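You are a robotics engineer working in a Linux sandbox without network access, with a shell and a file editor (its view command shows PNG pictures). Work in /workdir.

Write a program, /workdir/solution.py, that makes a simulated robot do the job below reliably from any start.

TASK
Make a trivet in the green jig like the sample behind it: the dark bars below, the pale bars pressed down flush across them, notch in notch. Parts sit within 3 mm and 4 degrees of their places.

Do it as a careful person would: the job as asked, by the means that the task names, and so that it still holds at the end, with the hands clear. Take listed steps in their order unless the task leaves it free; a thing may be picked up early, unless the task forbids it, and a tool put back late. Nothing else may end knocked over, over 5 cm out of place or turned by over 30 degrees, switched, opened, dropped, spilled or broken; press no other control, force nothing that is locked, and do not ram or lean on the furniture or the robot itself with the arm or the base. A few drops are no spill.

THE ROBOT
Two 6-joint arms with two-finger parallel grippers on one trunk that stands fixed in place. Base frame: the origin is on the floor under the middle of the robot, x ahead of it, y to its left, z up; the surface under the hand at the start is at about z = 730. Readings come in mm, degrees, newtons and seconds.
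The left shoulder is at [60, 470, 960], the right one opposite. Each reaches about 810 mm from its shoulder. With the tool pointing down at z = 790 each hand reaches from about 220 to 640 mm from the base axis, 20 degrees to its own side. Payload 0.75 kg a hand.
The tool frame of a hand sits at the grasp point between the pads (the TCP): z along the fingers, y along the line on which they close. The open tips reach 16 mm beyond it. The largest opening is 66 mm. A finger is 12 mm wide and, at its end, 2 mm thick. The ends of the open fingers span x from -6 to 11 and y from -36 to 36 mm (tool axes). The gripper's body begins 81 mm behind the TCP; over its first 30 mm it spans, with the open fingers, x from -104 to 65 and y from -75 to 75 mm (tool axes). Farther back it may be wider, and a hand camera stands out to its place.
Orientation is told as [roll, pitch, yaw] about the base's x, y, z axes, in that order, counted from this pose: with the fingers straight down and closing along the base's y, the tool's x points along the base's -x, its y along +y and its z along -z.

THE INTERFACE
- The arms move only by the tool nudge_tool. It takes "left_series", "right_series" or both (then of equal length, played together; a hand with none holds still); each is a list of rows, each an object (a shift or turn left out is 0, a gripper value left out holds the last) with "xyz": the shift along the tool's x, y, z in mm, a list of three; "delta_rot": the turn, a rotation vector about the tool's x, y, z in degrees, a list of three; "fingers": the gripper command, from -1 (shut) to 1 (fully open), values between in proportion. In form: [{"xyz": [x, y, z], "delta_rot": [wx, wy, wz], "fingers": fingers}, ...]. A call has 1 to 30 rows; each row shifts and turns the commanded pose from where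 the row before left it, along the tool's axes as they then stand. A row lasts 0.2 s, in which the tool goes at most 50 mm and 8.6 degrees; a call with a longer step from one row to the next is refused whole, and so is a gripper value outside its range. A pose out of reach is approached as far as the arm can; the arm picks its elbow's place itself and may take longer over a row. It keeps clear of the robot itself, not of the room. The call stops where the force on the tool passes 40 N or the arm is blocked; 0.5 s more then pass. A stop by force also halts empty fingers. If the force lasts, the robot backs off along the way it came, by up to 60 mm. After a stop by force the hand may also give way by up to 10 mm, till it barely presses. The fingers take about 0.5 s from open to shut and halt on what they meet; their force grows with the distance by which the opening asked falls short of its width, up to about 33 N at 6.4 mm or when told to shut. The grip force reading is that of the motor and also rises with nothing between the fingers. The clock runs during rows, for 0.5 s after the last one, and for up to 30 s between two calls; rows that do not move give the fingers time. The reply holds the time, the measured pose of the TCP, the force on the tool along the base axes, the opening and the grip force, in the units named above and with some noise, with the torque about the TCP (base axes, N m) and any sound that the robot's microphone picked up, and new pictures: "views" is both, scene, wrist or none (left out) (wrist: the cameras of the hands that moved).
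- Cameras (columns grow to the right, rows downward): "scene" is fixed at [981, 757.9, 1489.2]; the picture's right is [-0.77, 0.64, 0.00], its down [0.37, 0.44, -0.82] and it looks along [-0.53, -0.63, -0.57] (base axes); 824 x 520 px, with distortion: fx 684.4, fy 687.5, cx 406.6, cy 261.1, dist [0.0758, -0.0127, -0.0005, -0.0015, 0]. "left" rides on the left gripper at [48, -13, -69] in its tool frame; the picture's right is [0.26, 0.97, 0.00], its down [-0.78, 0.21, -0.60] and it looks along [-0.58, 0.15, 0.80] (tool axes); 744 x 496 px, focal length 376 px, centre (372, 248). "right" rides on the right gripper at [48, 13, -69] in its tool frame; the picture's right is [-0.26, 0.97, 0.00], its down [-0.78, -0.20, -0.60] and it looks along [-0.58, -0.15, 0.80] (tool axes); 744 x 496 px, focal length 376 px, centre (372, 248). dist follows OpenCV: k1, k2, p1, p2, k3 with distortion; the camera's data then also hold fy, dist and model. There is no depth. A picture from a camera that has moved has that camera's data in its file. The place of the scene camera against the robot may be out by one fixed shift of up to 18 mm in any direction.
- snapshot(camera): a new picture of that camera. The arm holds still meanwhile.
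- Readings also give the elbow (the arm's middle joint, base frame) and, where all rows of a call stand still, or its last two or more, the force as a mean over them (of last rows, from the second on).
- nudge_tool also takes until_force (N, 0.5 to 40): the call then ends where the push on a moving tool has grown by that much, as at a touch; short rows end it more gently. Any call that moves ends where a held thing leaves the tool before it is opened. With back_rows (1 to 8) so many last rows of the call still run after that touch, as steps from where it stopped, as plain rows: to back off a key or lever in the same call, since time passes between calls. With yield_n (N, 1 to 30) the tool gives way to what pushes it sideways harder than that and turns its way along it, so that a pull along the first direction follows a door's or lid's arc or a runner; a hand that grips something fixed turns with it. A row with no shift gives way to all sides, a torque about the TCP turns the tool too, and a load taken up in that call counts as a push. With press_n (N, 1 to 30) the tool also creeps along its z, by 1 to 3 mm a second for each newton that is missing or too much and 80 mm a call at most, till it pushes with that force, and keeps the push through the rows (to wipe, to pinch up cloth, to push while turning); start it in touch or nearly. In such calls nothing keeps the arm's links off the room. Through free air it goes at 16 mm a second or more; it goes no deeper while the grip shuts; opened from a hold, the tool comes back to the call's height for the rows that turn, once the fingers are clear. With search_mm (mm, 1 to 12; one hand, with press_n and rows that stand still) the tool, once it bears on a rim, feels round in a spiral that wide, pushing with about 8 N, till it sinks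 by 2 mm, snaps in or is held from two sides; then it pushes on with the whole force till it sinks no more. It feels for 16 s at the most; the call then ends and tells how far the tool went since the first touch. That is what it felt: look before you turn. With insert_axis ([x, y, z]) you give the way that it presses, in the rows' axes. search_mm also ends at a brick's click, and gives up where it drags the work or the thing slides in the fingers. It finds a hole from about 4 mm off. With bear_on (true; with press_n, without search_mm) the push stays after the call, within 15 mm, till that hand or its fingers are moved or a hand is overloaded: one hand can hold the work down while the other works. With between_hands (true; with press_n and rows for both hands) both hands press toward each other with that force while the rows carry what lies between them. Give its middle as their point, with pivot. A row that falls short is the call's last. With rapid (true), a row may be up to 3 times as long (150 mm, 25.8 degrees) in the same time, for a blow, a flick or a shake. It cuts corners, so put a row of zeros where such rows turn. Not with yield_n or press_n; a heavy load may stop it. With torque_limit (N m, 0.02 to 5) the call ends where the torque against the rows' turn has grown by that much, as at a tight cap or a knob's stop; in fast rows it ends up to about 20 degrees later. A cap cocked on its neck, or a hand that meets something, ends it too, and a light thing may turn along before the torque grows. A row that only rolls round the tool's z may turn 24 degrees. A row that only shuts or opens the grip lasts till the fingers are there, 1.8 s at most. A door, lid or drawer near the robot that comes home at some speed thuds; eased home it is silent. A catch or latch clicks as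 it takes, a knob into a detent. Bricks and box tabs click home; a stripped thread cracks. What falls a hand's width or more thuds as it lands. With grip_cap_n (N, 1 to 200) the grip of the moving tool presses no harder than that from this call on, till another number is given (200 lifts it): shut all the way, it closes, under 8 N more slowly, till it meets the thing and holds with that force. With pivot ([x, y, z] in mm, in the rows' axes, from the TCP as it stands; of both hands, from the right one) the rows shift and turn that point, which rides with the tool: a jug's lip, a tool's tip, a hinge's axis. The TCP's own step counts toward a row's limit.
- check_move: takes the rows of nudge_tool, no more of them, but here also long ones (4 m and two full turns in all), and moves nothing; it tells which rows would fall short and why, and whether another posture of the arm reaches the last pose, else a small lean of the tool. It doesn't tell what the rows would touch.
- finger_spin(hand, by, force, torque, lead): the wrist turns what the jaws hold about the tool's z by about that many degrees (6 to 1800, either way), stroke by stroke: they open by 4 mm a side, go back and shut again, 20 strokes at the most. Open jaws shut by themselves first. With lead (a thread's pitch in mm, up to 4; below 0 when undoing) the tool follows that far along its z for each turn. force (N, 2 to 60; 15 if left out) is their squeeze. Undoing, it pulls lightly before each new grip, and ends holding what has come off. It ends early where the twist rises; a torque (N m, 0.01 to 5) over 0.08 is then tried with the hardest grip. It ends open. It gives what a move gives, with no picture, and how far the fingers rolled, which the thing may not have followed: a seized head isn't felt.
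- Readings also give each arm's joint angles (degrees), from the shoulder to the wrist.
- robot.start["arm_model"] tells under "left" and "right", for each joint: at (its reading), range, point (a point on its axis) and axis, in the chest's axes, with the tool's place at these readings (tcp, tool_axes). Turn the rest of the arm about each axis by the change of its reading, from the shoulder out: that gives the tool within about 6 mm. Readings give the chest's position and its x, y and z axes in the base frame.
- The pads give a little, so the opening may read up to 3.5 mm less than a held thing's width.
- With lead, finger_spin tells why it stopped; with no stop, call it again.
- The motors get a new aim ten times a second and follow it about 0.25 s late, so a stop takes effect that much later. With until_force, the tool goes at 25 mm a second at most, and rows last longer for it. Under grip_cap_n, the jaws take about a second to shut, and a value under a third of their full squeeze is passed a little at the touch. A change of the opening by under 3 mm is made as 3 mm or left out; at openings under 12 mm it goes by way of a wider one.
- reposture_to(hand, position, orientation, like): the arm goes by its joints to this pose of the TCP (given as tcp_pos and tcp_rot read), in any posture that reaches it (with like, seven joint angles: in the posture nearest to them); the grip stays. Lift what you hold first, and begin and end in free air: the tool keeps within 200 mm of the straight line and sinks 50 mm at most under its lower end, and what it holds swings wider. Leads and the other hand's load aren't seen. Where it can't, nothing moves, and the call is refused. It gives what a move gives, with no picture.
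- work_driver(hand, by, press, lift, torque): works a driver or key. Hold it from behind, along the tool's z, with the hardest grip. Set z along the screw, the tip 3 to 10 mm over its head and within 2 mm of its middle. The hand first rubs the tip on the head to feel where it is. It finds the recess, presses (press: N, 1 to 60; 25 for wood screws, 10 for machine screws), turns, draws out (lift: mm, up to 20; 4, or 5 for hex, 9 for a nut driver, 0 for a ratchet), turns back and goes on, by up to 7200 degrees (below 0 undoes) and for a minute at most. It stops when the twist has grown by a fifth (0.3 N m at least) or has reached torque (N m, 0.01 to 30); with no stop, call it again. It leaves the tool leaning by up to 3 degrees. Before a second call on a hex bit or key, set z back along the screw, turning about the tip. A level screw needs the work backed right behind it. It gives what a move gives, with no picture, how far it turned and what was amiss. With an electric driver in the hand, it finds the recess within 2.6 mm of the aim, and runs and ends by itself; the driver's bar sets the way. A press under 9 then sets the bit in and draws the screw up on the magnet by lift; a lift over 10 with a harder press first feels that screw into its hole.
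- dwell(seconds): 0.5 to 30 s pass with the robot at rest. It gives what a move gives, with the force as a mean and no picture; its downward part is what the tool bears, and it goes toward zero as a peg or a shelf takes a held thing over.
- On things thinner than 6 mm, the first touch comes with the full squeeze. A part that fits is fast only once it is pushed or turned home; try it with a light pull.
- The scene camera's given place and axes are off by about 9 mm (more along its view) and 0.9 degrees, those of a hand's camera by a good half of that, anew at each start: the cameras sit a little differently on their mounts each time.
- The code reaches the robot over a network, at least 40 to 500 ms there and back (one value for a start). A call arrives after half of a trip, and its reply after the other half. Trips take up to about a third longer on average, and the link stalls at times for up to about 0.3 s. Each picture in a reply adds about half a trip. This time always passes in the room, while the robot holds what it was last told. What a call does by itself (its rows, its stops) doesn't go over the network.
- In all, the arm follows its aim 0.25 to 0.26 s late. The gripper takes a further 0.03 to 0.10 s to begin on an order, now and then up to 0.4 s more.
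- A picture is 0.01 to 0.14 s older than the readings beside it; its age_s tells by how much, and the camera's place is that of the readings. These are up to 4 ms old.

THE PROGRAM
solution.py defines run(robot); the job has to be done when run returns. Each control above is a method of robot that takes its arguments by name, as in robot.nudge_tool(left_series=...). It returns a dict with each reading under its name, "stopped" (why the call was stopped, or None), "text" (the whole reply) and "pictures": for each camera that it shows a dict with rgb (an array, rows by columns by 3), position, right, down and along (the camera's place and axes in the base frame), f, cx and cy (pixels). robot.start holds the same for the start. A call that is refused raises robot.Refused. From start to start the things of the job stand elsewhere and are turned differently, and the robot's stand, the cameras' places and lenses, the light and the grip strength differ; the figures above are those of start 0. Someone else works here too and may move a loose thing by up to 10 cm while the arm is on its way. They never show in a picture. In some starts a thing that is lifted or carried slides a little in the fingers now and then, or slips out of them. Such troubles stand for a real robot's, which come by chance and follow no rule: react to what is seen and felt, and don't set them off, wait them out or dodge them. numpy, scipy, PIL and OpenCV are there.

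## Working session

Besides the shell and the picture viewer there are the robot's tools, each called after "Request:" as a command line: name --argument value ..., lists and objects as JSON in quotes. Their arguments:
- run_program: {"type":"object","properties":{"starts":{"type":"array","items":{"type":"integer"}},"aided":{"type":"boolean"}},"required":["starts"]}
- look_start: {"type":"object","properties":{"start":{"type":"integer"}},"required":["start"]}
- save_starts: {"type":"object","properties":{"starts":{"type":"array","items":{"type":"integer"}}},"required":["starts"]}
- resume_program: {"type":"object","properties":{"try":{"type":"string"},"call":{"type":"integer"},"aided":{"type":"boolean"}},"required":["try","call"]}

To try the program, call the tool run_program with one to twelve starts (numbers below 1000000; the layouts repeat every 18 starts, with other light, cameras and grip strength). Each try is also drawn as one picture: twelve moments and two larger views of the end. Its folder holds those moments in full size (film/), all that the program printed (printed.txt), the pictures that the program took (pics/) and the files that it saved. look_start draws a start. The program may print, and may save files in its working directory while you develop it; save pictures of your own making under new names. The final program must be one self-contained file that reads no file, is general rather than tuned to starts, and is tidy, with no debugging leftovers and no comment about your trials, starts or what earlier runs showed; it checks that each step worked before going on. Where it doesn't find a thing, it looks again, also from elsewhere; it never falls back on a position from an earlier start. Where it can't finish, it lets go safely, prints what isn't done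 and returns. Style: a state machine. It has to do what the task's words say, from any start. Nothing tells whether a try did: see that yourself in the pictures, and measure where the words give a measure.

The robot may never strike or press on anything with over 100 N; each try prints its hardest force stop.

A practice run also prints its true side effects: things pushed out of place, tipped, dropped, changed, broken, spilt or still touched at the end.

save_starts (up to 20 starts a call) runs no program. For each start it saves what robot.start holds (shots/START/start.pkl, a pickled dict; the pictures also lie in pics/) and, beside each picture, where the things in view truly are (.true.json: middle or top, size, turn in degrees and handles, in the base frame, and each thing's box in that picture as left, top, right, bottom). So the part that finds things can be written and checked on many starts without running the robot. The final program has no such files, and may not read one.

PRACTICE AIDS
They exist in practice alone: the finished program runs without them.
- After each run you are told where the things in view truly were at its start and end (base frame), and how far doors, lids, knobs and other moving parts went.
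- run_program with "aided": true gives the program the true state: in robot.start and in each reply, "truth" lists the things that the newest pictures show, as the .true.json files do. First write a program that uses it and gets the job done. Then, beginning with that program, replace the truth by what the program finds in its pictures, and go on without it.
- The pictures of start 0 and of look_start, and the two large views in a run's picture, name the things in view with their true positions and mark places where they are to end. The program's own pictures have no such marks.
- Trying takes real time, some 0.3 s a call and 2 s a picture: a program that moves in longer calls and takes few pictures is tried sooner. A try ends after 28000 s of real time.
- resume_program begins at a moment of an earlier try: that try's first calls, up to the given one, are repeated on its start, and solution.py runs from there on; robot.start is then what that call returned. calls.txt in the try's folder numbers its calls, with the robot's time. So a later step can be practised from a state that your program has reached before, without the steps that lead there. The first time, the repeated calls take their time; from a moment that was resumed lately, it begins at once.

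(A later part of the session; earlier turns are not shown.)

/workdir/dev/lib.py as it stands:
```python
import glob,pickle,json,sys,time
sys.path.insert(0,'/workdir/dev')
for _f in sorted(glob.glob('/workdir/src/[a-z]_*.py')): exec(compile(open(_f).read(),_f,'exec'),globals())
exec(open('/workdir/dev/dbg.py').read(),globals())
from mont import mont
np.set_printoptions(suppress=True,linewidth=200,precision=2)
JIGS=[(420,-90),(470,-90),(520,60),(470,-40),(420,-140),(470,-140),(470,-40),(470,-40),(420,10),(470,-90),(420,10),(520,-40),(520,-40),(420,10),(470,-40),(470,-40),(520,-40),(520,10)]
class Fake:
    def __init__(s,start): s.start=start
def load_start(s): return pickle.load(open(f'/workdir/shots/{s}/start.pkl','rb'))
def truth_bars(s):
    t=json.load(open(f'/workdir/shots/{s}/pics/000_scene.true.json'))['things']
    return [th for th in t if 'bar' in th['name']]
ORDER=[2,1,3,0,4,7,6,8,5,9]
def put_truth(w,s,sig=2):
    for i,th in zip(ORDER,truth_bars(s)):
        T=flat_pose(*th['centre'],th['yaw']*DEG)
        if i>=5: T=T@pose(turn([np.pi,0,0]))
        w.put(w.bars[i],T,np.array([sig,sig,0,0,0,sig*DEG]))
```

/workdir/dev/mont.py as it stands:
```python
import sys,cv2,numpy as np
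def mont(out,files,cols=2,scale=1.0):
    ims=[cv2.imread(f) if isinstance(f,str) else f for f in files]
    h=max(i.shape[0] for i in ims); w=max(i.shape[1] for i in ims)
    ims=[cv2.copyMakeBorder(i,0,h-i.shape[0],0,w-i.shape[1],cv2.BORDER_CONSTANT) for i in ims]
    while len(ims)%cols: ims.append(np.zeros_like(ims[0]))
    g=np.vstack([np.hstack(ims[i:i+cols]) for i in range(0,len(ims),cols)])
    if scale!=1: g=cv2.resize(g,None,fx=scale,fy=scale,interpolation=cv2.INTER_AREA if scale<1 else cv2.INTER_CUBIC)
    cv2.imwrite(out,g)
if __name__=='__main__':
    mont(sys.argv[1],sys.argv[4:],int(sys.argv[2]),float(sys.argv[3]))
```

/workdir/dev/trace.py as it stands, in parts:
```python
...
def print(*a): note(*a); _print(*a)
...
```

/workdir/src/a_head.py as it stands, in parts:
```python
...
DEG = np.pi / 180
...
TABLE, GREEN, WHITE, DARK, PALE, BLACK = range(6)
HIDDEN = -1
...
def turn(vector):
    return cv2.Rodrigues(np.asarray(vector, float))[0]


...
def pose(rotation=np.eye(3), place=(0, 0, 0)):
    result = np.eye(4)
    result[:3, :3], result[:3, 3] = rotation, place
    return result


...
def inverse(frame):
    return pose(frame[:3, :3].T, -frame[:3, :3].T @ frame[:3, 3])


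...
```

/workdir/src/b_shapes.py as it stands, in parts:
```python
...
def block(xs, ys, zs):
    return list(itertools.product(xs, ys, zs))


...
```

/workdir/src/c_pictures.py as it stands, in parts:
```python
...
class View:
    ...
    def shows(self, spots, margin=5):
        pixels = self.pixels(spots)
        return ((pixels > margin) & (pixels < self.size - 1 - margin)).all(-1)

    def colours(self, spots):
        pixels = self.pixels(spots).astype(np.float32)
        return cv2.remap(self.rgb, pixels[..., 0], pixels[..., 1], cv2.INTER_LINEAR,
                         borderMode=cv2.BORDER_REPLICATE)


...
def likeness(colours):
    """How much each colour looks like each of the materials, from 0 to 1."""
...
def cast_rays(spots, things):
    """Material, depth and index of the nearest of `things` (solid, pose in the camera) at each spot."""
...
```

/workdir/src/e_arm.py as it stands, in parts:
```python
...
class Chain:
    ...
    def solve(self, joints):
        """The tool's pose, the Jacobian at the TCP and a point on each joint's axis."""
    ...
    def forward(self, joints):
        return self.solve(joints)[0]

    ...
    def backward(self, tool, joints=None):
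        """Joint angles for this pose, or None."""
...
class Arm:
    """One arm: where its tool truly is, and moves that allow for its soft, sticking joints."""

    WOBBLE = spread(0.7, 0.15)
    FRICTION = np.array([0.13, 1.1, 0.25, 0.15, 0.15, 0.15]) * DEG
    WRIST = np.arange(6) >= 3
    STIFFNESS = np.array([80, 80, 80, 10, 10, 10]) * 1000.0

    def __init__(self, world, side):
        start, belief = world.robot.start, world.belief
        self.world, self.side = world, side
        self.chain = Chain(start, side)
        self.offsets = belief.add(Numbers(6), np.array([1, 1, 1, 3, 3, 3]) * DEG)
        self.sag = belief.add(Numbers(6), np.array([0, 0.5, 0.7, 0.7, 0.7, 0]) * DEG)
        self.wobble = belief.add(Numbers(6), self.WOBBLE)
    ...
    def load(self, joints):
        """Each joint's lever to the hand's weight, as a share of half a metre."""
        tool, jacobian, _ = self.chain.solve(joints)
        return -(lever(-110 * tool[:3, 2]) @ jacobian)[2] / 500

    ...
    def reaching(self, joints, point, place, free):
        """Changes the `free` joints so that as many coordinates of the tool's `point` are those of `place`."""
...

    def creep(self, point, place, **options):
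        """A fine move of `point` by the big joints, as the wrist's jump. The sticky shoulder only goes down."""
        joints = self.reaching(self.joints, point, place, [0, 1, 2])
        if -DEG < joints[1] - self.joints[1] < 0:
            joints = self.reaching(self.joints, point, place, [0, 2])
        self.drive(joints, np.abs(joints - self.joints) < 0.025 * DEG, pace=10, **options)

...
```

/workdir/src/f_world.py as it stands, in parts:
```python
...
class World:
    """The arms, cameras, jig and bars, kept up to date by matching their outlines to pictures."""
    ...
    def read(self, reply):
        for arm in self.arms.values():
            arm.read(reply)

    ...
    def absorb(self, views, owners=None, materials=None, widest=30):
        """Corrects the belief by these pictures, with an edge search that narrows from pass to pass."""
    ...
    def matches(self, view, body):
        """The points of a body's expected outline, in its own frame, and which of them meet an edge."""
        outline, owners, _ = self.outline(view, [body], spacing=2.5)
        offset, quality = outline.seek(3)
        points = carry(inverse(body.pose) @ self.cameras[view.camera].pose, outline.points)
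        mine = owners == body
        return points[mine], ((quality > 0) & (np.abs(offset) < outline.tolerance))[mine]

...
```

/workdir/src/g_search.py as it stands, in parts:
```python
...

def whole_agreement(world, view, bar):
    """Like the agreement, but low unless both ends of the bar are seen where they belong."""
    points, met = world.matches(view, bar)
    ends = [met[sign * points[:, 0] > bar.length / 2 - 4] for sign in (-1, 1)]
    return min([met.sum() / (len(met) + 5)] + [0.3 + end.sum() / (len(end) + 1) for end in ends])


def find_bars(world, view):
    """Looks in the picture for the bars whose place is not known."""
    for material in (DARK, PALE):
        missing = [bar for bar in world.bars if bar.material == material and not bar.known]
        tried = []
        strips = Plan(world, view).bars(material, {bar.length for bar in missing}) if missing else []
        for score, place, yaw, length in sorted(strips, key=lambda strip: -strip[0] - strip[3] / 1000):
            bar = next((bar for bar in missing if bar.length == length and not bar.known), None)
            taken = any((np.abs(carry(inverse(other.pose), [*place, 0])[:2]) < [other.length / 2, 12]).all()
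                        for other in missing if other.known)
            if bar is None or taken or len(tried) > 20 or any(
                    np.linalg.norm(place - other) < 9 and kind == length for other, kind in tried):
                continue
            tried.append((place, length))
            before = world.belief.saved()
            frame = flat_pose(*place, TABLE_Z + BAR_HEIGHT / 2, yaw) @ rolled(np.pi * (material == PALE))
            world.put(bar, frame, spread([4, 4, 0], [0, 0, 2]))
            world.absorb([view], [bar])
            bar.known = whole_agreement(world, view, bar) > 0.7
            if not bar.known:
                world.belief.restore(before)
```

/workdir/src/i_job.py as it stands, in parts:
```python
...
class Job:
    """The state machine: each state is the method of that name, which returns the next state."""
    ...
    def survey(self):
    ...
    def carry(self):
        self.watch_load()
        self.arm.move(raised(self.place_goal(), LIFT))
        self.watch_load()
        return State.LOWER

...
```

Request:
run_program --starts '[8]'

```text
start 8: the program ran to its end; ended at 261 s after 122 calls; force stops 0; side effects: none; picture: runs/006_start8/film.png
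truly, at the start (base frame, mm): long trivet bar middle [462.0, 212.0, 739.0], turned -7.0 degrees; medium trivet bar middle [527.0, 154.0, 739.0], turned -1.0 degrees; medium trivet bar middle [461.0, 277.0, 739.0], turned 5.0 degrees; short trivet bar middle [239.0, 176.0, 739.0], turned -86.0 degrees; short trivet bar middle [305.0, 235.0, 739.0], turned -87.0 degrees; long trivet bar middle [495.0, -188.0, 739.0], turned -4.0 degrees; medium trivet bar middle [546.0, -137.0, 739.0], turned -1.0 degrees; medium trivet bar middle [449.0, -263.0, 739.0], turned -6.0 degrees; short trivet bar middle [272.0, -249.0, 739.0], turned -97.0 degrees; short trivet bar middle [249.0, -99.0, 739.0], turned -98.0 degrees; tea light middle [510.0, 497.0, 738.0], turned -90.0 degrees; sample sign middle [690.0, 205.0, 750.0], turned -90.0 degrees; burner cup middle [510.0, 575.0, 739.0], turned -90.0 degrees; fondue pot middle [669.0, 535.0, 765.0], turned 0.0 degrees; sample trivet middle [690.0, 10.0, 739.0], turned -90.0 degrees; fondue fork middle [524.0, 660.0, 818.0], turned -90.0 degrees
truly, at the end (base frame, mm): long trivet bar middle [385.0, 81.0, 759.0], turned 1.0 degrees; medium trivet bar middle [420.0, -28.0, 751.0], turned 0.0 degrees; medium trivet bar middle [420.0, 48.0, 751.0], turned 0.0 degrees; short trivet bar middle [239.0, 176.0, 739.0], turned -86.0 degrees; short trivet bar middle [305.0, 235.0, 739.0], turned -87.0 degrees; long trivet bar middle [495.0, -188.0, 739.0], turned -4.0 degrees; medium trivet bar middle [546.0, -137.0, 739.0], turned -1.0 degrees; medium trivet bar middle [449.0, -263.0, 739.0], turned -6.0 degrees; short trivet bar middle [272.0, -249.0, 739.0], turned -97.0 degrees; short trivet bar middle [249.0, -99.0, 739.0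], turned -98.0 degrees; tea light middle [510.0, 497.0, 738.0], turned -90.0 degrees; fondue fork middle [524.0, 660.0, 818.0], turned -90.0 degrees; burner cup middle [510.0, 575.0, 739.0], turned -90.0 degrees; fondue fork middle [568.0, 660.0, 818.0], turned -90.0 degrees; fondue fork middle [612.0, 660.0, 818.0], turned -90.0 degrees; fondue pot middle [669.0, 535.0, 765.0], turned 0.0 degrees
calls 123 clock 261.0 real 315 cpu 24
```

```bash
cd /workdir; cat runs/006_start8/trace.txt | cut -c1-200
```

```text
jig [420.8   8.3 742. ] [('dark 124 mm bar', array([424.7, 214.8])), ('dark 190 mm bar', array([460.8, 275.9])), ('dark 190 mm bar', array([527.2, 152.7])), ('dark 124 mm bar', array([508.6, 205.3])),
#30 t=119 left dark 124 mm bar [508.6 205.3 739. ] -> 4 cost 0.1 tilt -0 off -20 roll 0 lean 0
   follow v1 True 153/203 bar [-0.7  0.5  0. ] [ 0.  0. -0.] tool [-0.7 -0.9  0.5] op 50.1
     hover #33 [-0.6  0.9 34.3]
   follow v2 True 154/216 bar [0.1 0.2 0. ] [0. 0. 0.] tool [-0.2 -0.2  0.3] op 50.1
     hover #35 [ 0.6 -0.7 20.7]
     creep #36 [-0.3 -0.  15.5]
     creep #37 [-0.3 -0.2  4.8]
     creep #38 [-0.7  0.3 -0.4]
   follow v3 True 109/133 bar [ 6.9 -0.   0.9] [ 0.5 -1.3  0.5] tool [-0.3 -0.4  0.1] op 13.2
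   follow v4 True 118/148 bar [-0.7  0.2  1.2] [ 0.1 -1.1  0.3] tool [-0.3 -0.3 -0.1] op 13.2
     hover #44 along 0.6 across -0.9/-1.1 h 39.0/35.9
   follow v5 True 120/154 bar [-0.1  0.   0.1] [-0.  -0.1  0. ] tool [-0.2  0.   0. ] op 13.2
     hover #46 along -0.2 across 0.2/0.2 h 23.8/21.8
   follow v6 True 120/153 bar [ 0.  0. -0.] [-0.1  0.  -0. ] tool [-0.1 -0.  -0.1] op 13.2
     creep #48 along -0.8 across 0.9/0.8 h 17.6/16.2
     creep #49 along 0.2 across -0.1/-0.2 h 13.5/12.2
     creep #50 along 1.0 across -0.4/-0.5 h 7.1/6.1
     creep #51 along 1.2 across -1.3/-1.2 h 5.7/4.7
     push #52 along 1.4 across -1.5/-1.4 h 5.5/4.3 F [-3.   3.7 16. ] [0, 0, -2]
     push #53 along 1.6 across -1.5/-1.4 h 5.3/4.3 F [ 3.2 -2.7 27.1] [0, 0, -5]
     push #54 along 4.3 across -3.9/-4.1 h 8.3/6.3 F [-3.1  3.5 -0.8] [0, 0, 0]
   inspect v7 54/109 [[0.1, -2.7, -4.3], [0.1, -2.2, -3.9]] -> CHOOSE
#58 t=159 left dark 190 mm bar [460.2 278.2 739. ] -> 3 cost 0.1 tilt -0 off -20 roll 0 lean 0
   follow v8 True 191/264 bar [-0.3  0.3  0. ] [-0. -0. -0.] tool [0.1 0.2 0.6] op 50.1
     hover #61 [ 0.3 -0.5 34. ]
   follow v9 True 251/300 bar [0.1 0.2 0. ] [0. 0. 0.] tool [-0.2  0.3  0. ] op 50.1
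     hover #63 [-1.   0.4 21.1]
     creep #64 [ 0.1 -0.1 14.3]
     creep #65 [ 0.7 -0.1  5.8]
     creep #66 [-1.2  0.2 -0.2]
   follow v10 True 154/175 bar [-0.7  0.1  0.2] [-0.9 -0.6  0.2] tool [0.  0.1 0. ] op 13.2
   follow v11 True 92/123 bar [ 0.1 -0.  -0.2] [-0.4  0.1 -0. ] tool [-0.  -0.  -0.3] op 13.2
     hover #72 along 2.8 across 0.1/-0.8 h 37.5/42.5
   follow v12 True 110/131 bar [ 0.  -0.  -0.2] [-0.2  0.1  0. ] tool [-0.1 -0.  -0.3] op 13.2
     hover #74 along -0.0 across 0.5/1.0 h 16.7/18.9
   follow v13 True 130/150 bar [ 0.1  0.  -0.8] [ 0.2 -0.5  0.1] tool [0.2 0.1 0.3] op 13.2
     creep #76 along 0.3 across 0.2/0.4 h 15.1/18.6
     creep #77 along -0.3 across 0.2/0.2 h 9.8/12.7
     creep #78 along 0.2 across -0.5/-0.5 h 5.1/7.2
     creep #79 along 1.7 across -0.1/-0.8 h 3.9/6.1
     push #80 along -0.3 across 1.0/0.0 h -0.3/0.3 F [ 1.6 -3.3  6.3] [0, 0, -2]
     push #81 along -0.3 across 0.8/0.4 h 0.0/-0.5 F [ 7.8 -9.4 16.2] [0, 0, -5]
     push #82 along 0.1 across 0.3/-0.0 h 0.2/0.1 F [ 6.5 -6.8 -0.6] [0, 0, 0]
   inspect v14 240/277 [[0.0, 0.2, -0.8], [0.0, 0.3, -1.5]] -> CHOOSE
#86 t=200 left dark 190 mm bar [527.1 155.8 739. ] -> 1 cost 0.7 tilt -14 off -17 roll 0 lean 0
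   follow v15 True 173/216 bar [-0.5  0.1  0. ] [0.  0.  0.3] tool [ 0.1 -0.4  0.9] op 50.1
     hover #89 [-0.8  0.3 35.3]
   follow v16 True 207/261 bar [0.1 0.  0. ] [ 0. -0. -0.] tool [-0.1  0.1 -0.4] op 50.1
     hover #91 [-0.7 -0.7 20.7]
     creep #92 [ 0.3 -0.3 15. ]
     creep #93 [ 1.4 -1.1  4.3]
     creep #94 [ 0.2 -0.1  0.6]
   follow v17 True 131/152 bar [-1.  -0.   0.1] [-1.2 -0.3  0.2] tool [ 0.2 -0.4 -0. ] op 13.2
   follow v18 True 72/93 bar [-0.1  0.   0.1] [-0.2 -0.1  0.1] tool [-0.5 -0.5  0.7] op 13.2
     hover #100 along 0.1 across 0.4/0.9 h 36.4/33.2
   follow v19 True 97/117 bar [-0.   0.   0.1] [-0.1 -0.1  0. ] tool [-0.1  0.1 -0.2] op 13.2
     hover #102 along 0.9 across 0.5/-0.9 h 25.3/22.8
   follow v20 True 104/124 bar [-0.  0. -0.] [-0.1 -0.   0. ] tool [-0.3 -0.1 -0.1] op 13.2
     creep #104 along -0.5 across 0.4/-0.1 h 16.8/15.7
     creep #105 along 0.2 across -0.5/-1.1 h 13.6/12.6
     creep #106 along 0.4 across 2.2/1.4 h 9.5/9.0
     creep #107 along 1.2 across 0.8/-0.1 h 11.2/10.6
     creep #108 along 0.8 across 0.8/-0.1 h 9.4/8.7
     creep #109 along 0.0 across 1.5/0.4 h 8.0/7.6
     creep #110 along 0.0 across 0.1/-0.8 h 8.0/7.5
     creep #111 along 0.6 across -0.8/-1.4 h 5.9/5.5
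     push #112 along -0.6 across 0.7/0.3 h 0.2/0.6 F [-2.6  5.2  5.3] [0, 0, -2]
     push #113 along -0.7 across 1.3/0.4 h -0.9/0.3 F [ 12.5 -20.   15. ] [0, 0, -5]
     push #114 along -0.5 across 1.1/0.2 h -0.7/0.1 F [  8.  -13.2   0.1] [0, 0, 0]
   inspect v21 275/291 [[-0.2, 0.4, 0.4], [-0.2, 0.2, -1.2]] -> CHOOSE
#118 t=245 left dark 124 mm bar [424.6 217.6 739. ] -> 0 cost 3.2 tilt -24 off -50 roll 0 lean 0
   follow v22 False 0/168 bar [0. 0. 0.] [0. 0. 0.] tool [0. 0. 0.] op 50.1
   recover #120 -> FINISH
   finish #122 -> DONE
```

```bash
cd /workdir; cat >> dev/lib.py <<'E'
def load_log(run):
    d=glob.glob(f'/workdir/runs/{int(run):03d}_*')[0]; LOG,DR=pickle.load(open(d+'/log.pkl','rb'))
    for n,k,r in LOG:
        for p in r.get('pictures',{}).values():
            if p['rgb'].ndim<3: p['rgb']=cv2.imdecode(p['rgb'],1)
    return LOG,DR
class Replay:
    class Refused(Exception): pass
    def __init__(s,LOG): s.LOG=LOG; s.i=0; s.start=LOG[0][2]
    def __getattr__(s,n):
        def f(**k):
            s.i+=1; assert s.LOG[s.i][0]==n,(s.i,n,s.LOG[s.i][0]); return s.LOG[s.i][2]
        return f
E
cat > dev/k1.py <<'E'
from lib import *
LOG,DR=load_log(6); w=World(Fake(LOG[0][2])); a=w.arms['left']
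T=a.chain.forward(a.aim); q=a.aim; rows=[]
for i,(n,k,r) in enumerate(LOG[1:],1):
    if n!='nudge_tool' or 'left_series' not in k: continue
    for row in k['left_series']:
        T=T@pose(turn(np.array(row.get('delta_rot',[0,0,0]))*DEG),row['xyz']); q=a.chain.backward(T,q)
    w.read(r); J=a.chain.solve(a.joints)[1]
    tau=J.T@np.r_[r['left_contact_force'],np.array(r['left_moment'])*1000]/1000
    rows.append(np.r_[(q-a.joints)/DEG,tau])
    if i in (50,51,52,53,54,79,80,81,82,111,112,113,114): print(i,rows[-1][:6],rows[-1][6:])
R=np.array(rows)
for j in range(6):
    p=np.polyfit(R[:,j]*DEG,R[:,6+j],1); print(j,p,np.std(np.polyval(p,R[:,j]*DEG)-R[:,6+j]),R[:,j].std())
E
dev/py dev/k1.py; dev/py dev/mont.py pics/m.png 2 1 runs/006_start8/v001*.jpg runs/006_start8/v012*.jpg runs/006_start8/v014*.jpg runs/006_start8/v021*.jpg
```

```text
50 [-0.04  0.93 -0.78  0.49  0.28  0.03] [-0.41 -0.25  2.53 -0.18  2.01 -0.  ]
51 [ 0.16  1.46 -0.86  0.61  0.18 -0.06] [-0.71 -2.33  2.12 -0.09  2.64 -0.03]
52 [-0.08  1.59  0.35  0.71 -0.45 -0.14] [-0.09 -7.6  -2.63 -0.09  0.93 -0.05]
53 [ 0.02  3.14  0.74  0.55 -0.25  0.05] [ -0.27 -14.67  -8.12  -0.12  -0.37  -0.03]
54 [ 0.04 -0.46  0.29  0.43 -0.37 -0.01] [-0.06  1.19  1.69  0.09  0.83  0.03]
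79 [ 0.19  0.98 -0.66  0.61 -0.22  0.12] [-1.25 -0.92  4.06 -0.35  3.79 -0.11]
80 [-0.14  0.8   0.39  0.99  0.45 -0.21] [ 0.46 -4.11 -2.87 -0.04 -0.7  -0.01]
81 [0.03 2.28 0.98 0.69 0.69 0.02] [ -0.08 -11.15  -8.37  -0.15  -2.38  -0.02]
82 [-0.04 -0.79 -0.17  0.51  0.31 -0.31] [-0.41 -1.25 -2.69 -0.15 -1.61 -0.03]
111 [ 0.09  0.73 -0.51  0.61 -0.35 -0.13] [-0.79 -0.7   3.31  0.14  3.64 -0.04]
112 [-0.01  0.82  0.47  1.25  0.53 -0.07] [-0.35 -2.42 -0.33 -0.42  0.68 -0.07]
113 [ 0.1   2.46  0.85  1.8   1.42 -0.06] [  0.6  -13.54 -11.47  -1.23  -4.95  -0.08]
114 [-0.02 -0.99 -0.28  0.72  0.33 -0.12] [ 0.44 -2.72 -4.19 -0.08 -2.73  0.01]
0 [-82.26  -0.14] 0.4634890008111204 0.143061418722942
1 [-69.77  -0.27] 2.303584727467966 1.0993309910556677
2 [-228.51   -0.44] 2.118381965138411 0.4993833556908811
3 [-10.22   0.05] 0.16066762180567562 0.3658915981068056
4 [-5.75  0.38] 1.7995255923120963 0.3913431329717926
5 [-1.12 -0.  ] 0.034181717392189975 0.32316675390452015
```

View /workdir/pics/m.png

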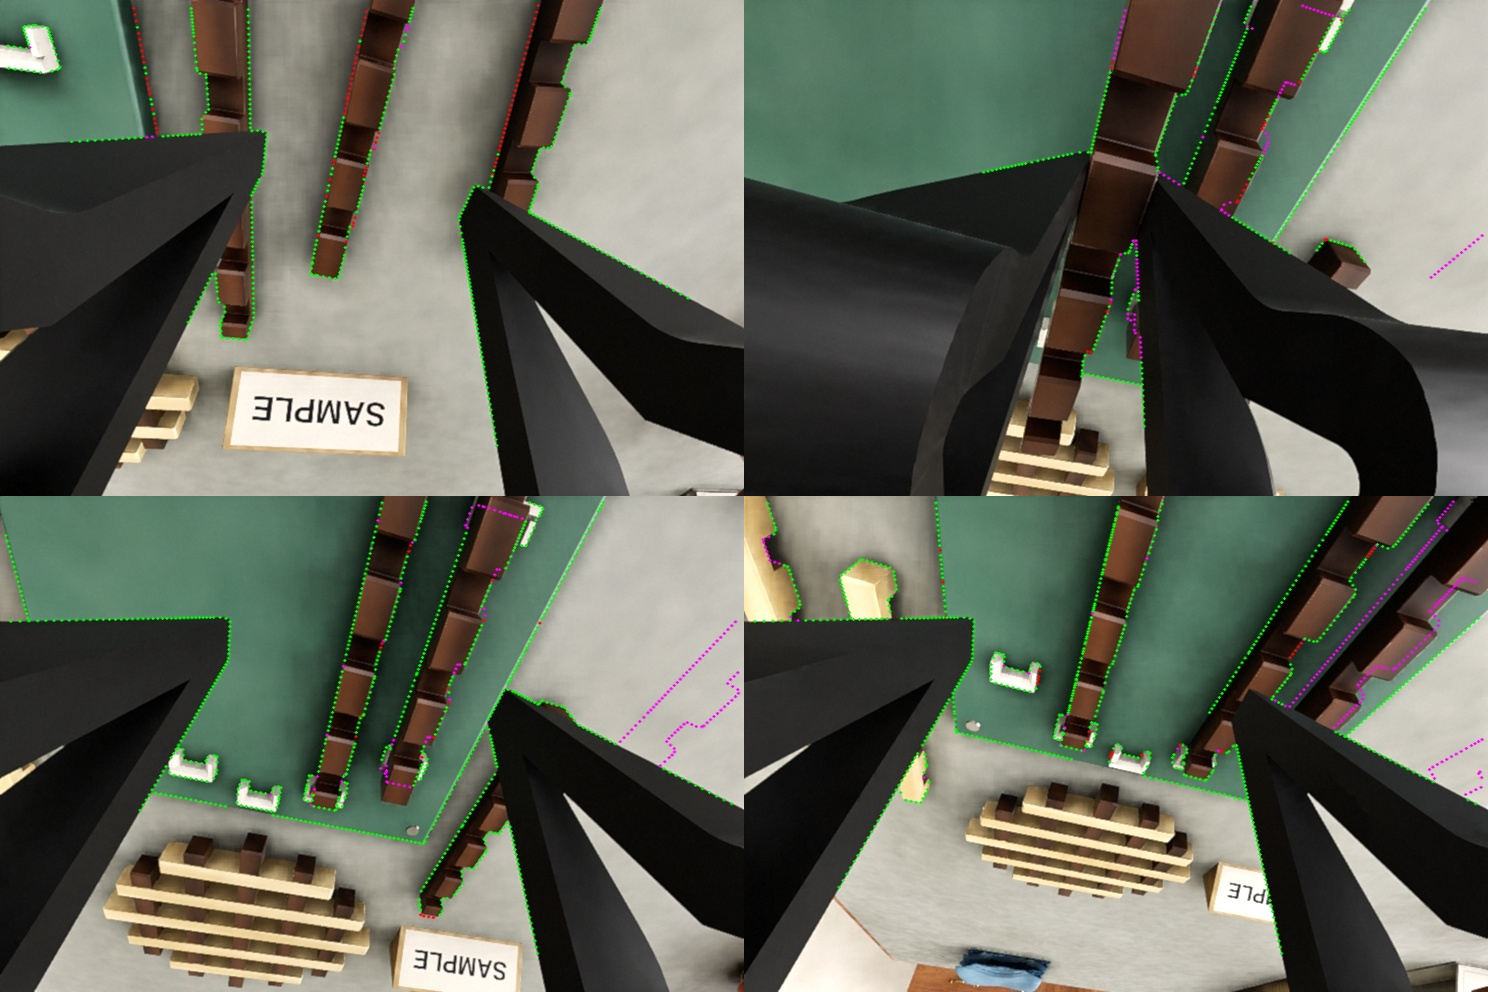

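```bash
cd /workdir; python3 - <<'E'
p='src/e_arm.py'; s=open(p).read()
s=s.replace("np.array([80, 80, 80, 10, 10, 10]) * 1000.0","np.array([43, 265, 227, 10, 37, 10]) * 1000.0")
s=s.replace('''    def creep(self, point, place, **options):
        """A fine move of `point` by the big joints, as the wrist's jump. The sticky shoulder only goes down."""
        joints = self.reaching(self.joints, point, place, [0, 1, 2])
        if -DEG < joints[1] - self.joints[1] < 0:
''','''    def creep(self, point, place, **options):
        """A fine move of `point` by the big joints. The shoulder sticks, so it is spared small steps."""
        joints = self.reaching(self.joints, point, place, [0, 1, 2])
        if -DEG < joints[1] - self.joints[1] < 0.2 * DEG:
''')
open(p,'w').write(s)
p='src/g_search.py'; s=open(p).read()
s=s.replace('''def whole_agreement(world, view, bar):
    """Like the agreement, but low unless both ends of the bar are seen where they belong."""
    points, met = world.matches(view, bar)
    ends = [met[sign * points[:, 0] > bar.length / 2 - 4] for sign in (-1, 1)]
    return min([met.sum() / (len(met) + 5)] + [0.3 + end.sum() / (len(end) + 1) for end in ends])
''','''def beyond_ends(world, view, bar):
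    """For each end of a bar, how much of its wood shows where it should have ended; NaN where hidden."""
    things = world.things(view.camera)[0]
    frame, shares = inverse(world.cameras[view.camera].pose) @ bar.pose, []
    for sign in (-1, 1):
        points = carry(frame, block(sign * (bar.length / 2 + np.arange(4, 20, 2.5)), (-3, 3), (-6, -2)))
        spots = points[:, :2] / np.maximum(points[:, 2:], 1.0)
        spots = spots[view.shows(spots) & np.isin(cast_rays(spots, things)[0], (TABLE, GREEN, WHITE))]
        shares.append(likeness(view.colours(spots[None]))[..., bar.material].mean() if len(spots) > 5 else np.nan)
    return np.array(shares)


def whole_agreement(world, view, bar):
    """Like the agreement, but low unless both ends of the bar are seen where they belong."""
    points, met = world.matches(view, bar)
    ends = [met[sign * points[:, 0] > bar.length / 2 - 4] for sign in (-1, 1)]
    agreement = min([met.sum() / (len(met) + 5)] + [0.3 + end.sum() / (len(end) + 1) for end in ends])
    return agreement * (beyond_ends(world, view, bar) < 0.45).all()
''')
open(p,'w').write(s)
E
cat > dev/t4.py <<'E'
from lib import *
import lib
G=lib.__dict__
_wa=G['whole_agreement']
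def wa(w,v,b):
    r=_wa(w,v,b); print('   ',v.camera,b.name,b.pose[:2,3].round(),'%.2f %.2f'%(w.agreement(v,b),r),beyond_ends(w,v,b)); return r
G['whole_agreement']=wa
LOG,_=load_log(sys.argv[1]); j=Job(Replay(LOG)); j.survey()
for b in j.world.bars: print(b.name,b.known,b.pose[:3,3])
E
dev/py dev/t4.py 6
```

```text
    left dark 190 mm bar [456. 267.] 0.79 0.36 [0. 0.]
    left dark 124 mm bar [419. 208.] 0.80 0.00 [0.98 0.28]
    left dark 124 mm bar [486. 270.] 0.55 0.00 [0.92 0.  ]
    left dark 124 mm bar [448. 202.] 0.80 0.00 [0.95 0.99]
    left dark 124 mm bar [461. 203.] 0.80 0.00 [0.95 0.99]
    left dark 190 mm bar [439. 205.] 0.57 0.00 [nan  0.]
    left dark 124 mm bar [408. 207.] 0.66 0.00 [0.96 0.  ]
    left dark 124 mm bar [422. 266.] 0.60 0.00 [0. 1.]
    left dark 124 mm bar [453. 267.] 0.75 0.00 [0.92 0.98]
    left dark 124 mm bar [445. 264.] 0.78 0.00 [0.91 0.98]
    left dark 124 mm bar [459. 269.] 0.63 0.00 [0.92 0.98]
    left dark 218 mm bar [471. 269.] 0.40 0.30 [0. 0.]
    left dark 124 mm bar [431. 205.] 0.11 0.00 [0.  0.5]
    left dark 124 mm bar [498. 272.] 0.09 0.09 [0.24 0.  ]
    left dark 124 mm bar [396. 242.] 0.06 0.06 [0. 0.]
    left pale 124 mm bar [ 244. -110.] 0.97 0.97 [0.14 0.12]
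    left pale 190 mm bar [ 543. -146.] 0.95 0.95 [0.2  0.11]
    left pale 190 mm bar [ 513. -199.] 0.48 0.00 [0.06 0.98]
    left pale 218 mm bar [ 493. -198.] 0.92 0.00 [0.16  nan]
    left pale 190 mm bar [ 494. -198.] 0.79 0.00 [0.91 0.96]
    left pale 124 mm bar [ 553. -203.] 0.13 0.00 [0.05 0.68]
    left pale 190 mm bar [ 479. -197.] 0.58 0.00 [0.99  nan]
    left pale 190 mm bar [ 505. -199.] 0.58 0.00 [0.98 0.23]
    left pale 124 mm bar [ 530. -200.] 0.71 0.00 [0.65 0.96]
    left pale 124 mm bar [ 539. -201.] 0.61 0.00 [0.21 0.95]
    left pale 218 mm bar [ 595. -520.] 0.00 0.00 [0.97  nan]
    left pale 124 mm bar [ 520. -202.] 0.15 0.00 [0.55 0.95]
    left pale 218 mm bar [ 602. -527.] 0.00 0.00 [0.97  nan]
    left pale 124 mm bar [ 457. -195.] 0.74 0.00 [0.97 0.96]
    left pale 218 mm bar [ 576. -493.] 0.00 0.00 [0.97  nan]
    left pale 218 mm bar [ 730. -474.] 0.00 0.00 [0.6 0.9]
    left pale 124 mm bar [ 445. -195.] 0.60 0.00 [0.97  nan]
    left pale 190 mm bar [ 602. -530.] 0.00 0.00 [0.97  nan]
    left pale 124 mm bar [ 495. -197.] 0.74 0.00 [0.99 0.97]
    left pale 190 mm bar [ 597. -519.] 0.00 0.00 [0.97  nan]
    left pale 124 mm bar [ 490. -199.] 0.73 0.00 [0.99 0.97]
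    left dark 124 mm bar [236. 168.] 0.82 0.00 [0.02  nan]
    left pale 124 mm bar [178. 135.] 0.03 0.03 [0.   0.16]
    left pale 124 mm bar [ 469. -196.] 0.44 0.00 [nan nan]
    left pale 124 mm bar [ 164. -104.] 0.00 0.00 [ nan 0.38]
    left pale 124 mm bar [163. -92.] 0.00 0.00 [0.96 0.  ]
    left pale 124 mm bar [189. 136.] 0.05 0.05 [0.   0.11]
    left pale 124 mm bar [201. -73.] 0.22 0.00 [0.96 0.  ]
    left pale 124 mm bar [176. 151.] 0.01 0.01 [0.33 0.  ]
    left pale 124 mm bar [203. 159.] 0.23 0.00 [0.49 0.84]
    left pale 124 mm bar [177. 142.] 0.00 0.00 [0.   0.11]
    left pale 124 mm bar [177. 179.] 0.01 0.01 [0.39 0.  ]
    left pale 124 mm bar [178. 170.] 0.01 0.01 [0.   0.06]
    left pale 124 mm bar [184. -71.] 0.04 0.00 [0.59 0.44]
    left pale 124 mm bar [197. 142.] 0.06 0.00 [0.   0.46]
    left pale 124 mm bar [179. 196.] 0.00 0.00 [0.03 0.  ]
    left pale 124 mm bar [181. -82.] 0.01 0.01 [0.23 0.  ]
    left pale 124 mm bar [200. -97.] 0.23 0.00 [ nan 0.94]
    left pale 124 mm bar [ 488. -198.] 0.09 0.09 [0.11 0.17]
    left pale 124 mm bar [152. 144.] 0.07 0.00 [0.   0.88]
    left pale 124 mm bar [167. 142.] 0.05 0.05 [0.   0.08]
    left dark 218 mm bar [460. 205.] 0.93 0.66 [0. 0.]
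    left dark 190 mm bar [458. 271.] 0.97 0.97 [0. 0.]
    left dark 190 mm bar [524. 148.] 0.75 0.75 [0. 0.]
    left dark 124 mm bar [423. 210.] 0.85 0.00 [0.99 0.5 ]
    left dark 124 mm bar [497. 201.] 0.82 0.00 [0.55 0.99]
    left dark 124 mm bar [459. 206.] 0.87 0.00 [0.98 0.99]
    left dark 124 mm bar [471. 205.] 0.82 0.00 [0.98 0.98]
    left dark 124 mm bar [438. 208.] 0.71 0.00 [0.98 0.97]
    left dark 124 mm bar [403. 212.] 0.75 0.00 [0.98 0.  ]
    left dark 124 mm bar [506. 201.] 0.82 0.00 [0.98 0.01]
    left dark 218 mm bar [458. 206.] 0.97 0.97 [0. 0.]
    left dark 124 mm bar [301. 229.] 0.87 0.73 [0. 0.]
    left dark 124 mm bar [235. 169.] 0.77 0.70 [0.01 0.01]
    left dark 124 mm bar [200. -64.] 0.37 0.36 [0.25 0.22]
    left dark 124 mm bar [201. 200.] 0.45 0.00 [0.62 0.27]
    left pale 190 mm bar [175. -10.] 0.08 0.00 [0.46 0.  ]
    left pale 218 mm bar [176. -18.] 0.04 0.04 [0.3 0. ]
    left pale 190 mm bar [184.  34.] 0.06 0.06 [0.  0.2]
    left pale 124 mm bar [179.  23.] 0.06 0.06 [0.25 0.36]
    left pale 218 mm bar [186.  38.] 0.06 0.06 [0.27 0.04]
    left pale 190 mm bar [183.  -3.] 0.05 0.00 [0.46 0.77]
    left pale 218 mm bar [185.   0.] 0.06 0.06 [0.17 0.35]
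    left pale 218 mm bar [172. -46.] 0.32 0.00 [0.88 0.78]
    left pale 218 mm bar [199. -24.] 0.34 0.00 [0.9  0.45]
    left pale 190 mm bar [184. -20.] 0.04 0.04 [0.43 0.37]
    left pale 218 mm bar [184. -45.] 0.04 0.04 [0.21 0.38]
    left pale 218 mm bar [185. -23.] 0.05 0.00 [0.55 0.51]
    left pale 218 mm bar [185. -34.] 0.04 0.00 [0.54 0.45]
    left pale 190 mm bar [186. -74.] 0.04 0.04 [0.36 0.38]
    left pale 124 mm bar [201. 159.] 0.32 0.00 [0.68 0.64]
    left pale 218 mm bar [172. -68.] 0.37 0.00 [ nan 0.97]
    left pale 124 mm bar [182. -44.] 0.05 0.05 [0.01 0.44]
    left pale 190 mm bar [172. -32.] 0.29 0.00 [0.92 0.81]
    left pale 190 mm bar [184. -37.] 0.04 0.00 [0.38 0.57]
    left pale 124 mm bar [184.  10.] 0.03 0.03 [0.   0.09]
    left pale 190 mm bar [171. -52.] 0.32 0.00 [0.9  0.97]
    right dark 124 mm bar [234. 173.] 0.76 0.74 [0.05 0.  ]
    right pale 218 mm bar [ 492. -194.] 0.89 0.76 [0.01 0.1 ]
    right pale 124 mm bar [ 478. -274.] 0.69 0.00 [0.05 0.94]
    right pale 190 mm bar [ 447. -270.] 0.95 0.00 [0.02  nan]
    right pale 124 mm bar [ 447. -270.] 0.79 0.00 [0.97 0.93]
    right pale 124 mm bar [ 419. -268.] 0.56 0.00 [0.97  nan]
    right pale 124 mm bar [ 439. -270.] 0.61 0.00 [0.97 0.93]
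    right pale 190 mm bar [ 463. -273.] 0.10 0.00 [0.01 0.91]
    right pale 124 mm bar [ 498. -274.] 0.09 0.09 [0.01 0.39]
    right pale 124 mm bar [ 468. -274.] 0.06 0.06 [0.01 0.19]
    right pale 124 mm bar [ 180. -140.] 0.00 0.00 [0.22 0.  ]
    right pale 190 mm bar [ 446. -264.] 0.91 0.73 [0.08 0.01]
    right pale 124 mm bar [ 520. -328.] 0.25 0.00 [0.8  0.86]
    right pale 124 mm bar [ 561. -364.] 0.00 0.00 [0.95 0.84]
    right pale 124 mm bar [ 290. -395.] 0.00 0.00 [0.94 0.59]
    right pale 124 mm bar [ 570. -367.] 0.00 0.00 [0.94 0.78]
    right pale 124 mm bar [ 582. -376.] 0.00 0.00 [0.94 0.93]
    right pale 124 mm bar [ 488. -328.] 0.26 0.00 [0.8  0.86]
    right pale 124 mm bar [ 458. -328.] 0.27 0.00 [0.76 0.79]
    right pale 124 mm bar [ 508. -328.] 0.21 0.00 [0.92 0.71]
    right pale 124 mm bar [ 550. -355.] 0.00 0.00 [0.96 0.76]
    right pale 124 mm bar [ 782. -399.] 0.00 0.00 [0.87 0.83]
    right pale 124 mm bar [ 474. -408.] 0.01 0.00 [0.92 0.94]
    right pale 124 mm bar [ 477. -417.] 0.00 0.00 [0.87 0.94]
    right pale 124 mm bar [ 615. -394.] 0.00 0.00 [0.93 0.95]
    right pale 124 mm bar [ 293. -386.] 0.00 0.00 [0.94 0.13]
    right pale 124 mm bar [ 657. -418.] 0.00 0.00 [0.93 0.95]
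    right pale 124 mm bar [ 676. -429.] 0.00 0.00 [0.92 0.96]
    right pale 124 mm bar [ 593. -380.] 0.00 0.00 [0.93 0.92]
    right pale 124 mm bar [ 481. -431.] 0.00 0.00 [0.82 0.94]
    right pale 124 mm bar [ 286. -413.] 0.00 0.00 [0.94 0.96]
    right pale 124 mm bar [ 689. -437.] 0.00 0.00 [0.9  0.96]
    right pale 124 mm bar [ 272. -252.] 0.97 0.00 [ nan 0.01]
    right pale 124 mm bar [ 392. -360.] 0.00 0.00 [0.96 0.72]
    right pale 124 mm bar [ 274. -239.] 0.80 0.00 [0.99 0.01]
    right pale 124 mm bar [ 465. -397.] 0.00 0.00 [0.92 0.93]
    right pale 124 mm bar [ 457. -392.] 0.00 0.00 [0.93 0.94]
    right pale 124 mm bar [ 577. -372.] 0.03 0.00 [0.92 0.16]
    right pale 124 mm bar [ 378. -329.] 0.26 0.00 [0.8  0.88]
    right pale 124 mm bar [ 377. -349.] 0.01 0.00 [0.97 0.63]
    right pale 124 mm bar [ 388. -329.] 0.26 0.00 [0.76 0.87]
    right pale 124 mm bar [ 445. -386.] 0.00 0.00 [0.95 0.95]
    right pale 124 mm bar [ 403. -365.] 0.00 0.00 [0.97 0.95]
    right pale 124 mm bar [ 463. -329.] 0.24 0.00 [0.87 0.77]
    right pale 124 mm bar [ 453. -329.] 0.25 0.00 [0.8  0.81]
    right pale 124 mm bar [ 437. -329.] 0.25 0.00 [0.81 0.85]
    right pale 124 mm bar [ 402. -330.] 0.11 0.00 [0.94 0.77]
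    right pale 124 mm bar [ 219. -279.] 0.03 0.03 [0.05 0.  ]
    right pale 124 mm bar [ 561. -328.] 0.25 0.00 [0.85  nan]
    right pale 124 mm bar [ 519. -328.] 0.23 0.00 [0.83 0.9 ]
    right pale 124 mm bar [ 477. -398.] 0.00 0.00 [0.94 0.94]
    right pale 124 mm bar [ 561. -388.] 0.00 0.00 [ nan 0.94]
    right pale 124 mm bar [ 419. -371.] 0.00 0.00 [0.97 0.97]
dark 124 mm bar True [303.36 233.08 739.  ]
dark 190 mm bar True [459.6 276.5 739. ]
dark 218 mm bar True [461.21 211.12 739.  ]
dark 190 mm bar True [526.18 153.39 739.  ]
dark 124 mm bar True [237.08 175.03 739.  ]
pale 124 mm bar True [ 248.95 -102.07  739.  ]
pale 190 mm bar True [ 547.01 -138.81  739.  ]
pale 218 mm bar True [ 495.7  -189.89  739.  ]
pale 190 mm bar True [ 449.37 -265.79  739.  ]
pale 124 mm bar False [0. 0. 0.]
```

```bash
cd /workdir; python3 - <<'E'
p='src/g_search.py'; s=open(p).read()
i=s.index("def beyond_ends"); j=s.index("def find_bars")
s=s[:i]+'''def wood_at_ends(world, view, bar):
    """How much of a bar's wood shows just inside and just beyond each of its ends; NaN where that is hidden."""
    things = world.things(view.camera)[0]
    frame = inverse(world.cameras[view.camera].pose) @ bar.pose
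    shares = np.full((2, 2), np.nan)
    for end, beyond in itertools.product((0, 1), (0, 1)):
        offsets = np.arange(4, 20, 2.5) if beyond else -np.arange(2, 12, 1.5)
        points = carry(frame, block((2 * end - 1) * (bar.length / 2 + offsets), (-3, 3), (-6, -2)))
        spots = points[:, :2] / np.maximum(points[:, 2:], 1.0)
        expected = cast_rays(spots, things)[0]
        seen = ~np.isin(expected, (bar.material, BLACK, HIDDEN)) if beyond else expected == bar.material
        spots = spots[seen & view.shows(spots)]
        if len(spots) > 5:
            shares[beyond, end] = likeness(view.colours(spots[None]))[..., bar.material].mean()
    return shares


'''+s[j:]
s=s.replace('''            world.absorb([view], [bar])
            bar.known = whole_agreement(world, view, bar) > 0.7
''','''            bar.known = not (wood_at_ends(world, view, bar)[1] > 0.85).any()
            if bar.known:
                world.absorb([view], [bar])
                inside, beyond = wood_at_ends(world, view, bar)
                bar.known = world.agreement(view, bar) > 0.65 and (inside > 0.45).all() and (beyond < 0.4).all()
''')
open(p,'w').write(s)
E
cat > dev/t4.py <<'E'
from lib import *
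import lib
G=lib.__dict__
_wa=G['wood_at_ends']
def wa(w,v,b):
    r=_wa(w,v,b); a=w.agreement(v,b)
    if a>0.55 and not (r[1]>0.6).any(): print('   ',v.camera,b.name,b.pose[:2,3].round(),'%.2f'%a,r.ravel())
    return r
G['wood_at_ends']=wa
LOG,_=load_log(sys.argv[1]); j=Job(Replay(LOG)); j.survey()
for b in j.world.bars: print(b.name,b.known,b.pose[:3,3])
E
dev/py dev/t4.py 6; cat dev/t2.py
```

```text
    left dark 190 mm bar [456. 267.] 0.79 [0.9  0.98 0.   0.  ]
    left pale 124 mm bar [ 243. -108.] 0.97 [1.   0.96 0.12 0.12]
    left pale 190 mm bar [ 543. -147.] 0.95 [0.98 1.   0.2  0.11]
    left pale 218 mm bar [ 493. -198.] 0.92 [0.99 0.96 0.15  nan]
    left dark 124 mm bar [236. 169.] 0.85 [0.97 0.99 0.02  nan]
    left dark 218 mm bar [461. 203.] 0.59 [0.98 0.96 0.   0.04]
    left dark 218 mm bar [460. 204.] 0.93 [0.98 0.96 0.   0.  ]
    left dark 190 mm bar [524. 146.] 0.77 [0.93 0.98 0.   0.  ]
    left dark 124 mm bar [302. 229.] 0.87 [0.98 0.98 0.   0.  ]
    left dark 124 mm bar [236. 168.] 0.60 [0.99 0.99 0.01 0.02]
    left dark 124 mm bar [236. 170.] 0.78 [0.99 0.99 0.01 0.01]
    right pale 218 mm bar [ 494. -196.] 0.58 [0.92 0.94 0.01 0.32]
    right pale 218 mm bar [ 491. -195.] 0.90 [0.95 0.93 0.01 0.11]
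    right pale 190 mm bar [ 446. -271.] 0.95 [0.98 0.93 0.02  nan]
    right pale 190 mm bar [ 449. -269.] 0.62 [0.97 0.92 0.03 0.06]
    right pale 190 mm bar [ 448. -268.] 0.91 [0.96 0.92 0.09 0.01]
    right pale 124 mm bar [ 272. -252.] 0.97 [1.   0.99  nan 0.01]
dark 124 mm bar True [304.54 232.45 739.  ]
dark 190 mm bar True [460.29 275.63 739.  ]
dark 218 mm bar True [462.42 210.5  739.  ]
dark 190 mm bar True [527.04 152.83 739.  ]
dark 124 mm bar True [238.89 172.9  739.  ]
pale 124 mm bar True [ 249.66 -101.8   739.  ]
pale 190 mm bar True [ 547.54 -138.94  739.  ]
pale 218 mm bar True [ 496.16 -190.03  739.  ]
pale 190 mm bar True [ 449.79 -265.99  739.  ]
pale 124 mm bar False [0. 0. 0.]
from lib import *
from scipy.optimize import least_squares
def true_cam(s):
    st=load_start(s); p=st['pictures']['scene']; v=View('scene',p); T=told_pose(p); th=truth_bars(s)
    def res(x):
        C=T@pose(turn(x[3:6]),x[:3]); r=[]
        for t in th:
            h=np.array(t['size'])/2
            X=carry(inverse(C)@flat_pose(*t['centre'],t['yaw']*DEG),np.array(block(*[(-a,a) for a in h])))
            uv=v.pixels(X[:,:2]/X[:,2:])+.5
            r+=list(np.r_[uv.min(0),uv.max(0)]-t['box'])
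        return np.array(r)
    x=least_squares(res,np.zeros(6),loss='soft_l1').x
    return T@pose(turn(x[3:6]),x[:3])
for s in range(18):
    st=load_start(s); w=World(Fake(st)); v=View('scene',st['pictures']['scene'])
    t=time.time(); ok=find_jig(w,v); t1=time.time()-t
    off=w.jig.pose[:2,3]-JIGS[s]
    TRACE.clear(); find_sample(w,v); print('   sample',TRACE[0][1].round(2),TRACE[0][3]-w.jig.pose[:2,3]); TRACE.clear(); find_bars(w,v)
    th=truth_bars(s); out=[]
    for n,sc,ag,p in TRACE:
        L=float(n[5:8]); d=min(np.linalg.norm(p-off-x['centre'][:2]) for x in th if x['size'][0]==L)
        if d<7 or ag>.45: out.append(f"{n[0]}{n[5:8]}:{sc:.2f}/{ag:.2f}{'' if d<7 else '!%d'%d}")
    print(s,ok,off,sum(b.known for b in w.bars),round(time.time()-t,1),' '.join(out))
```

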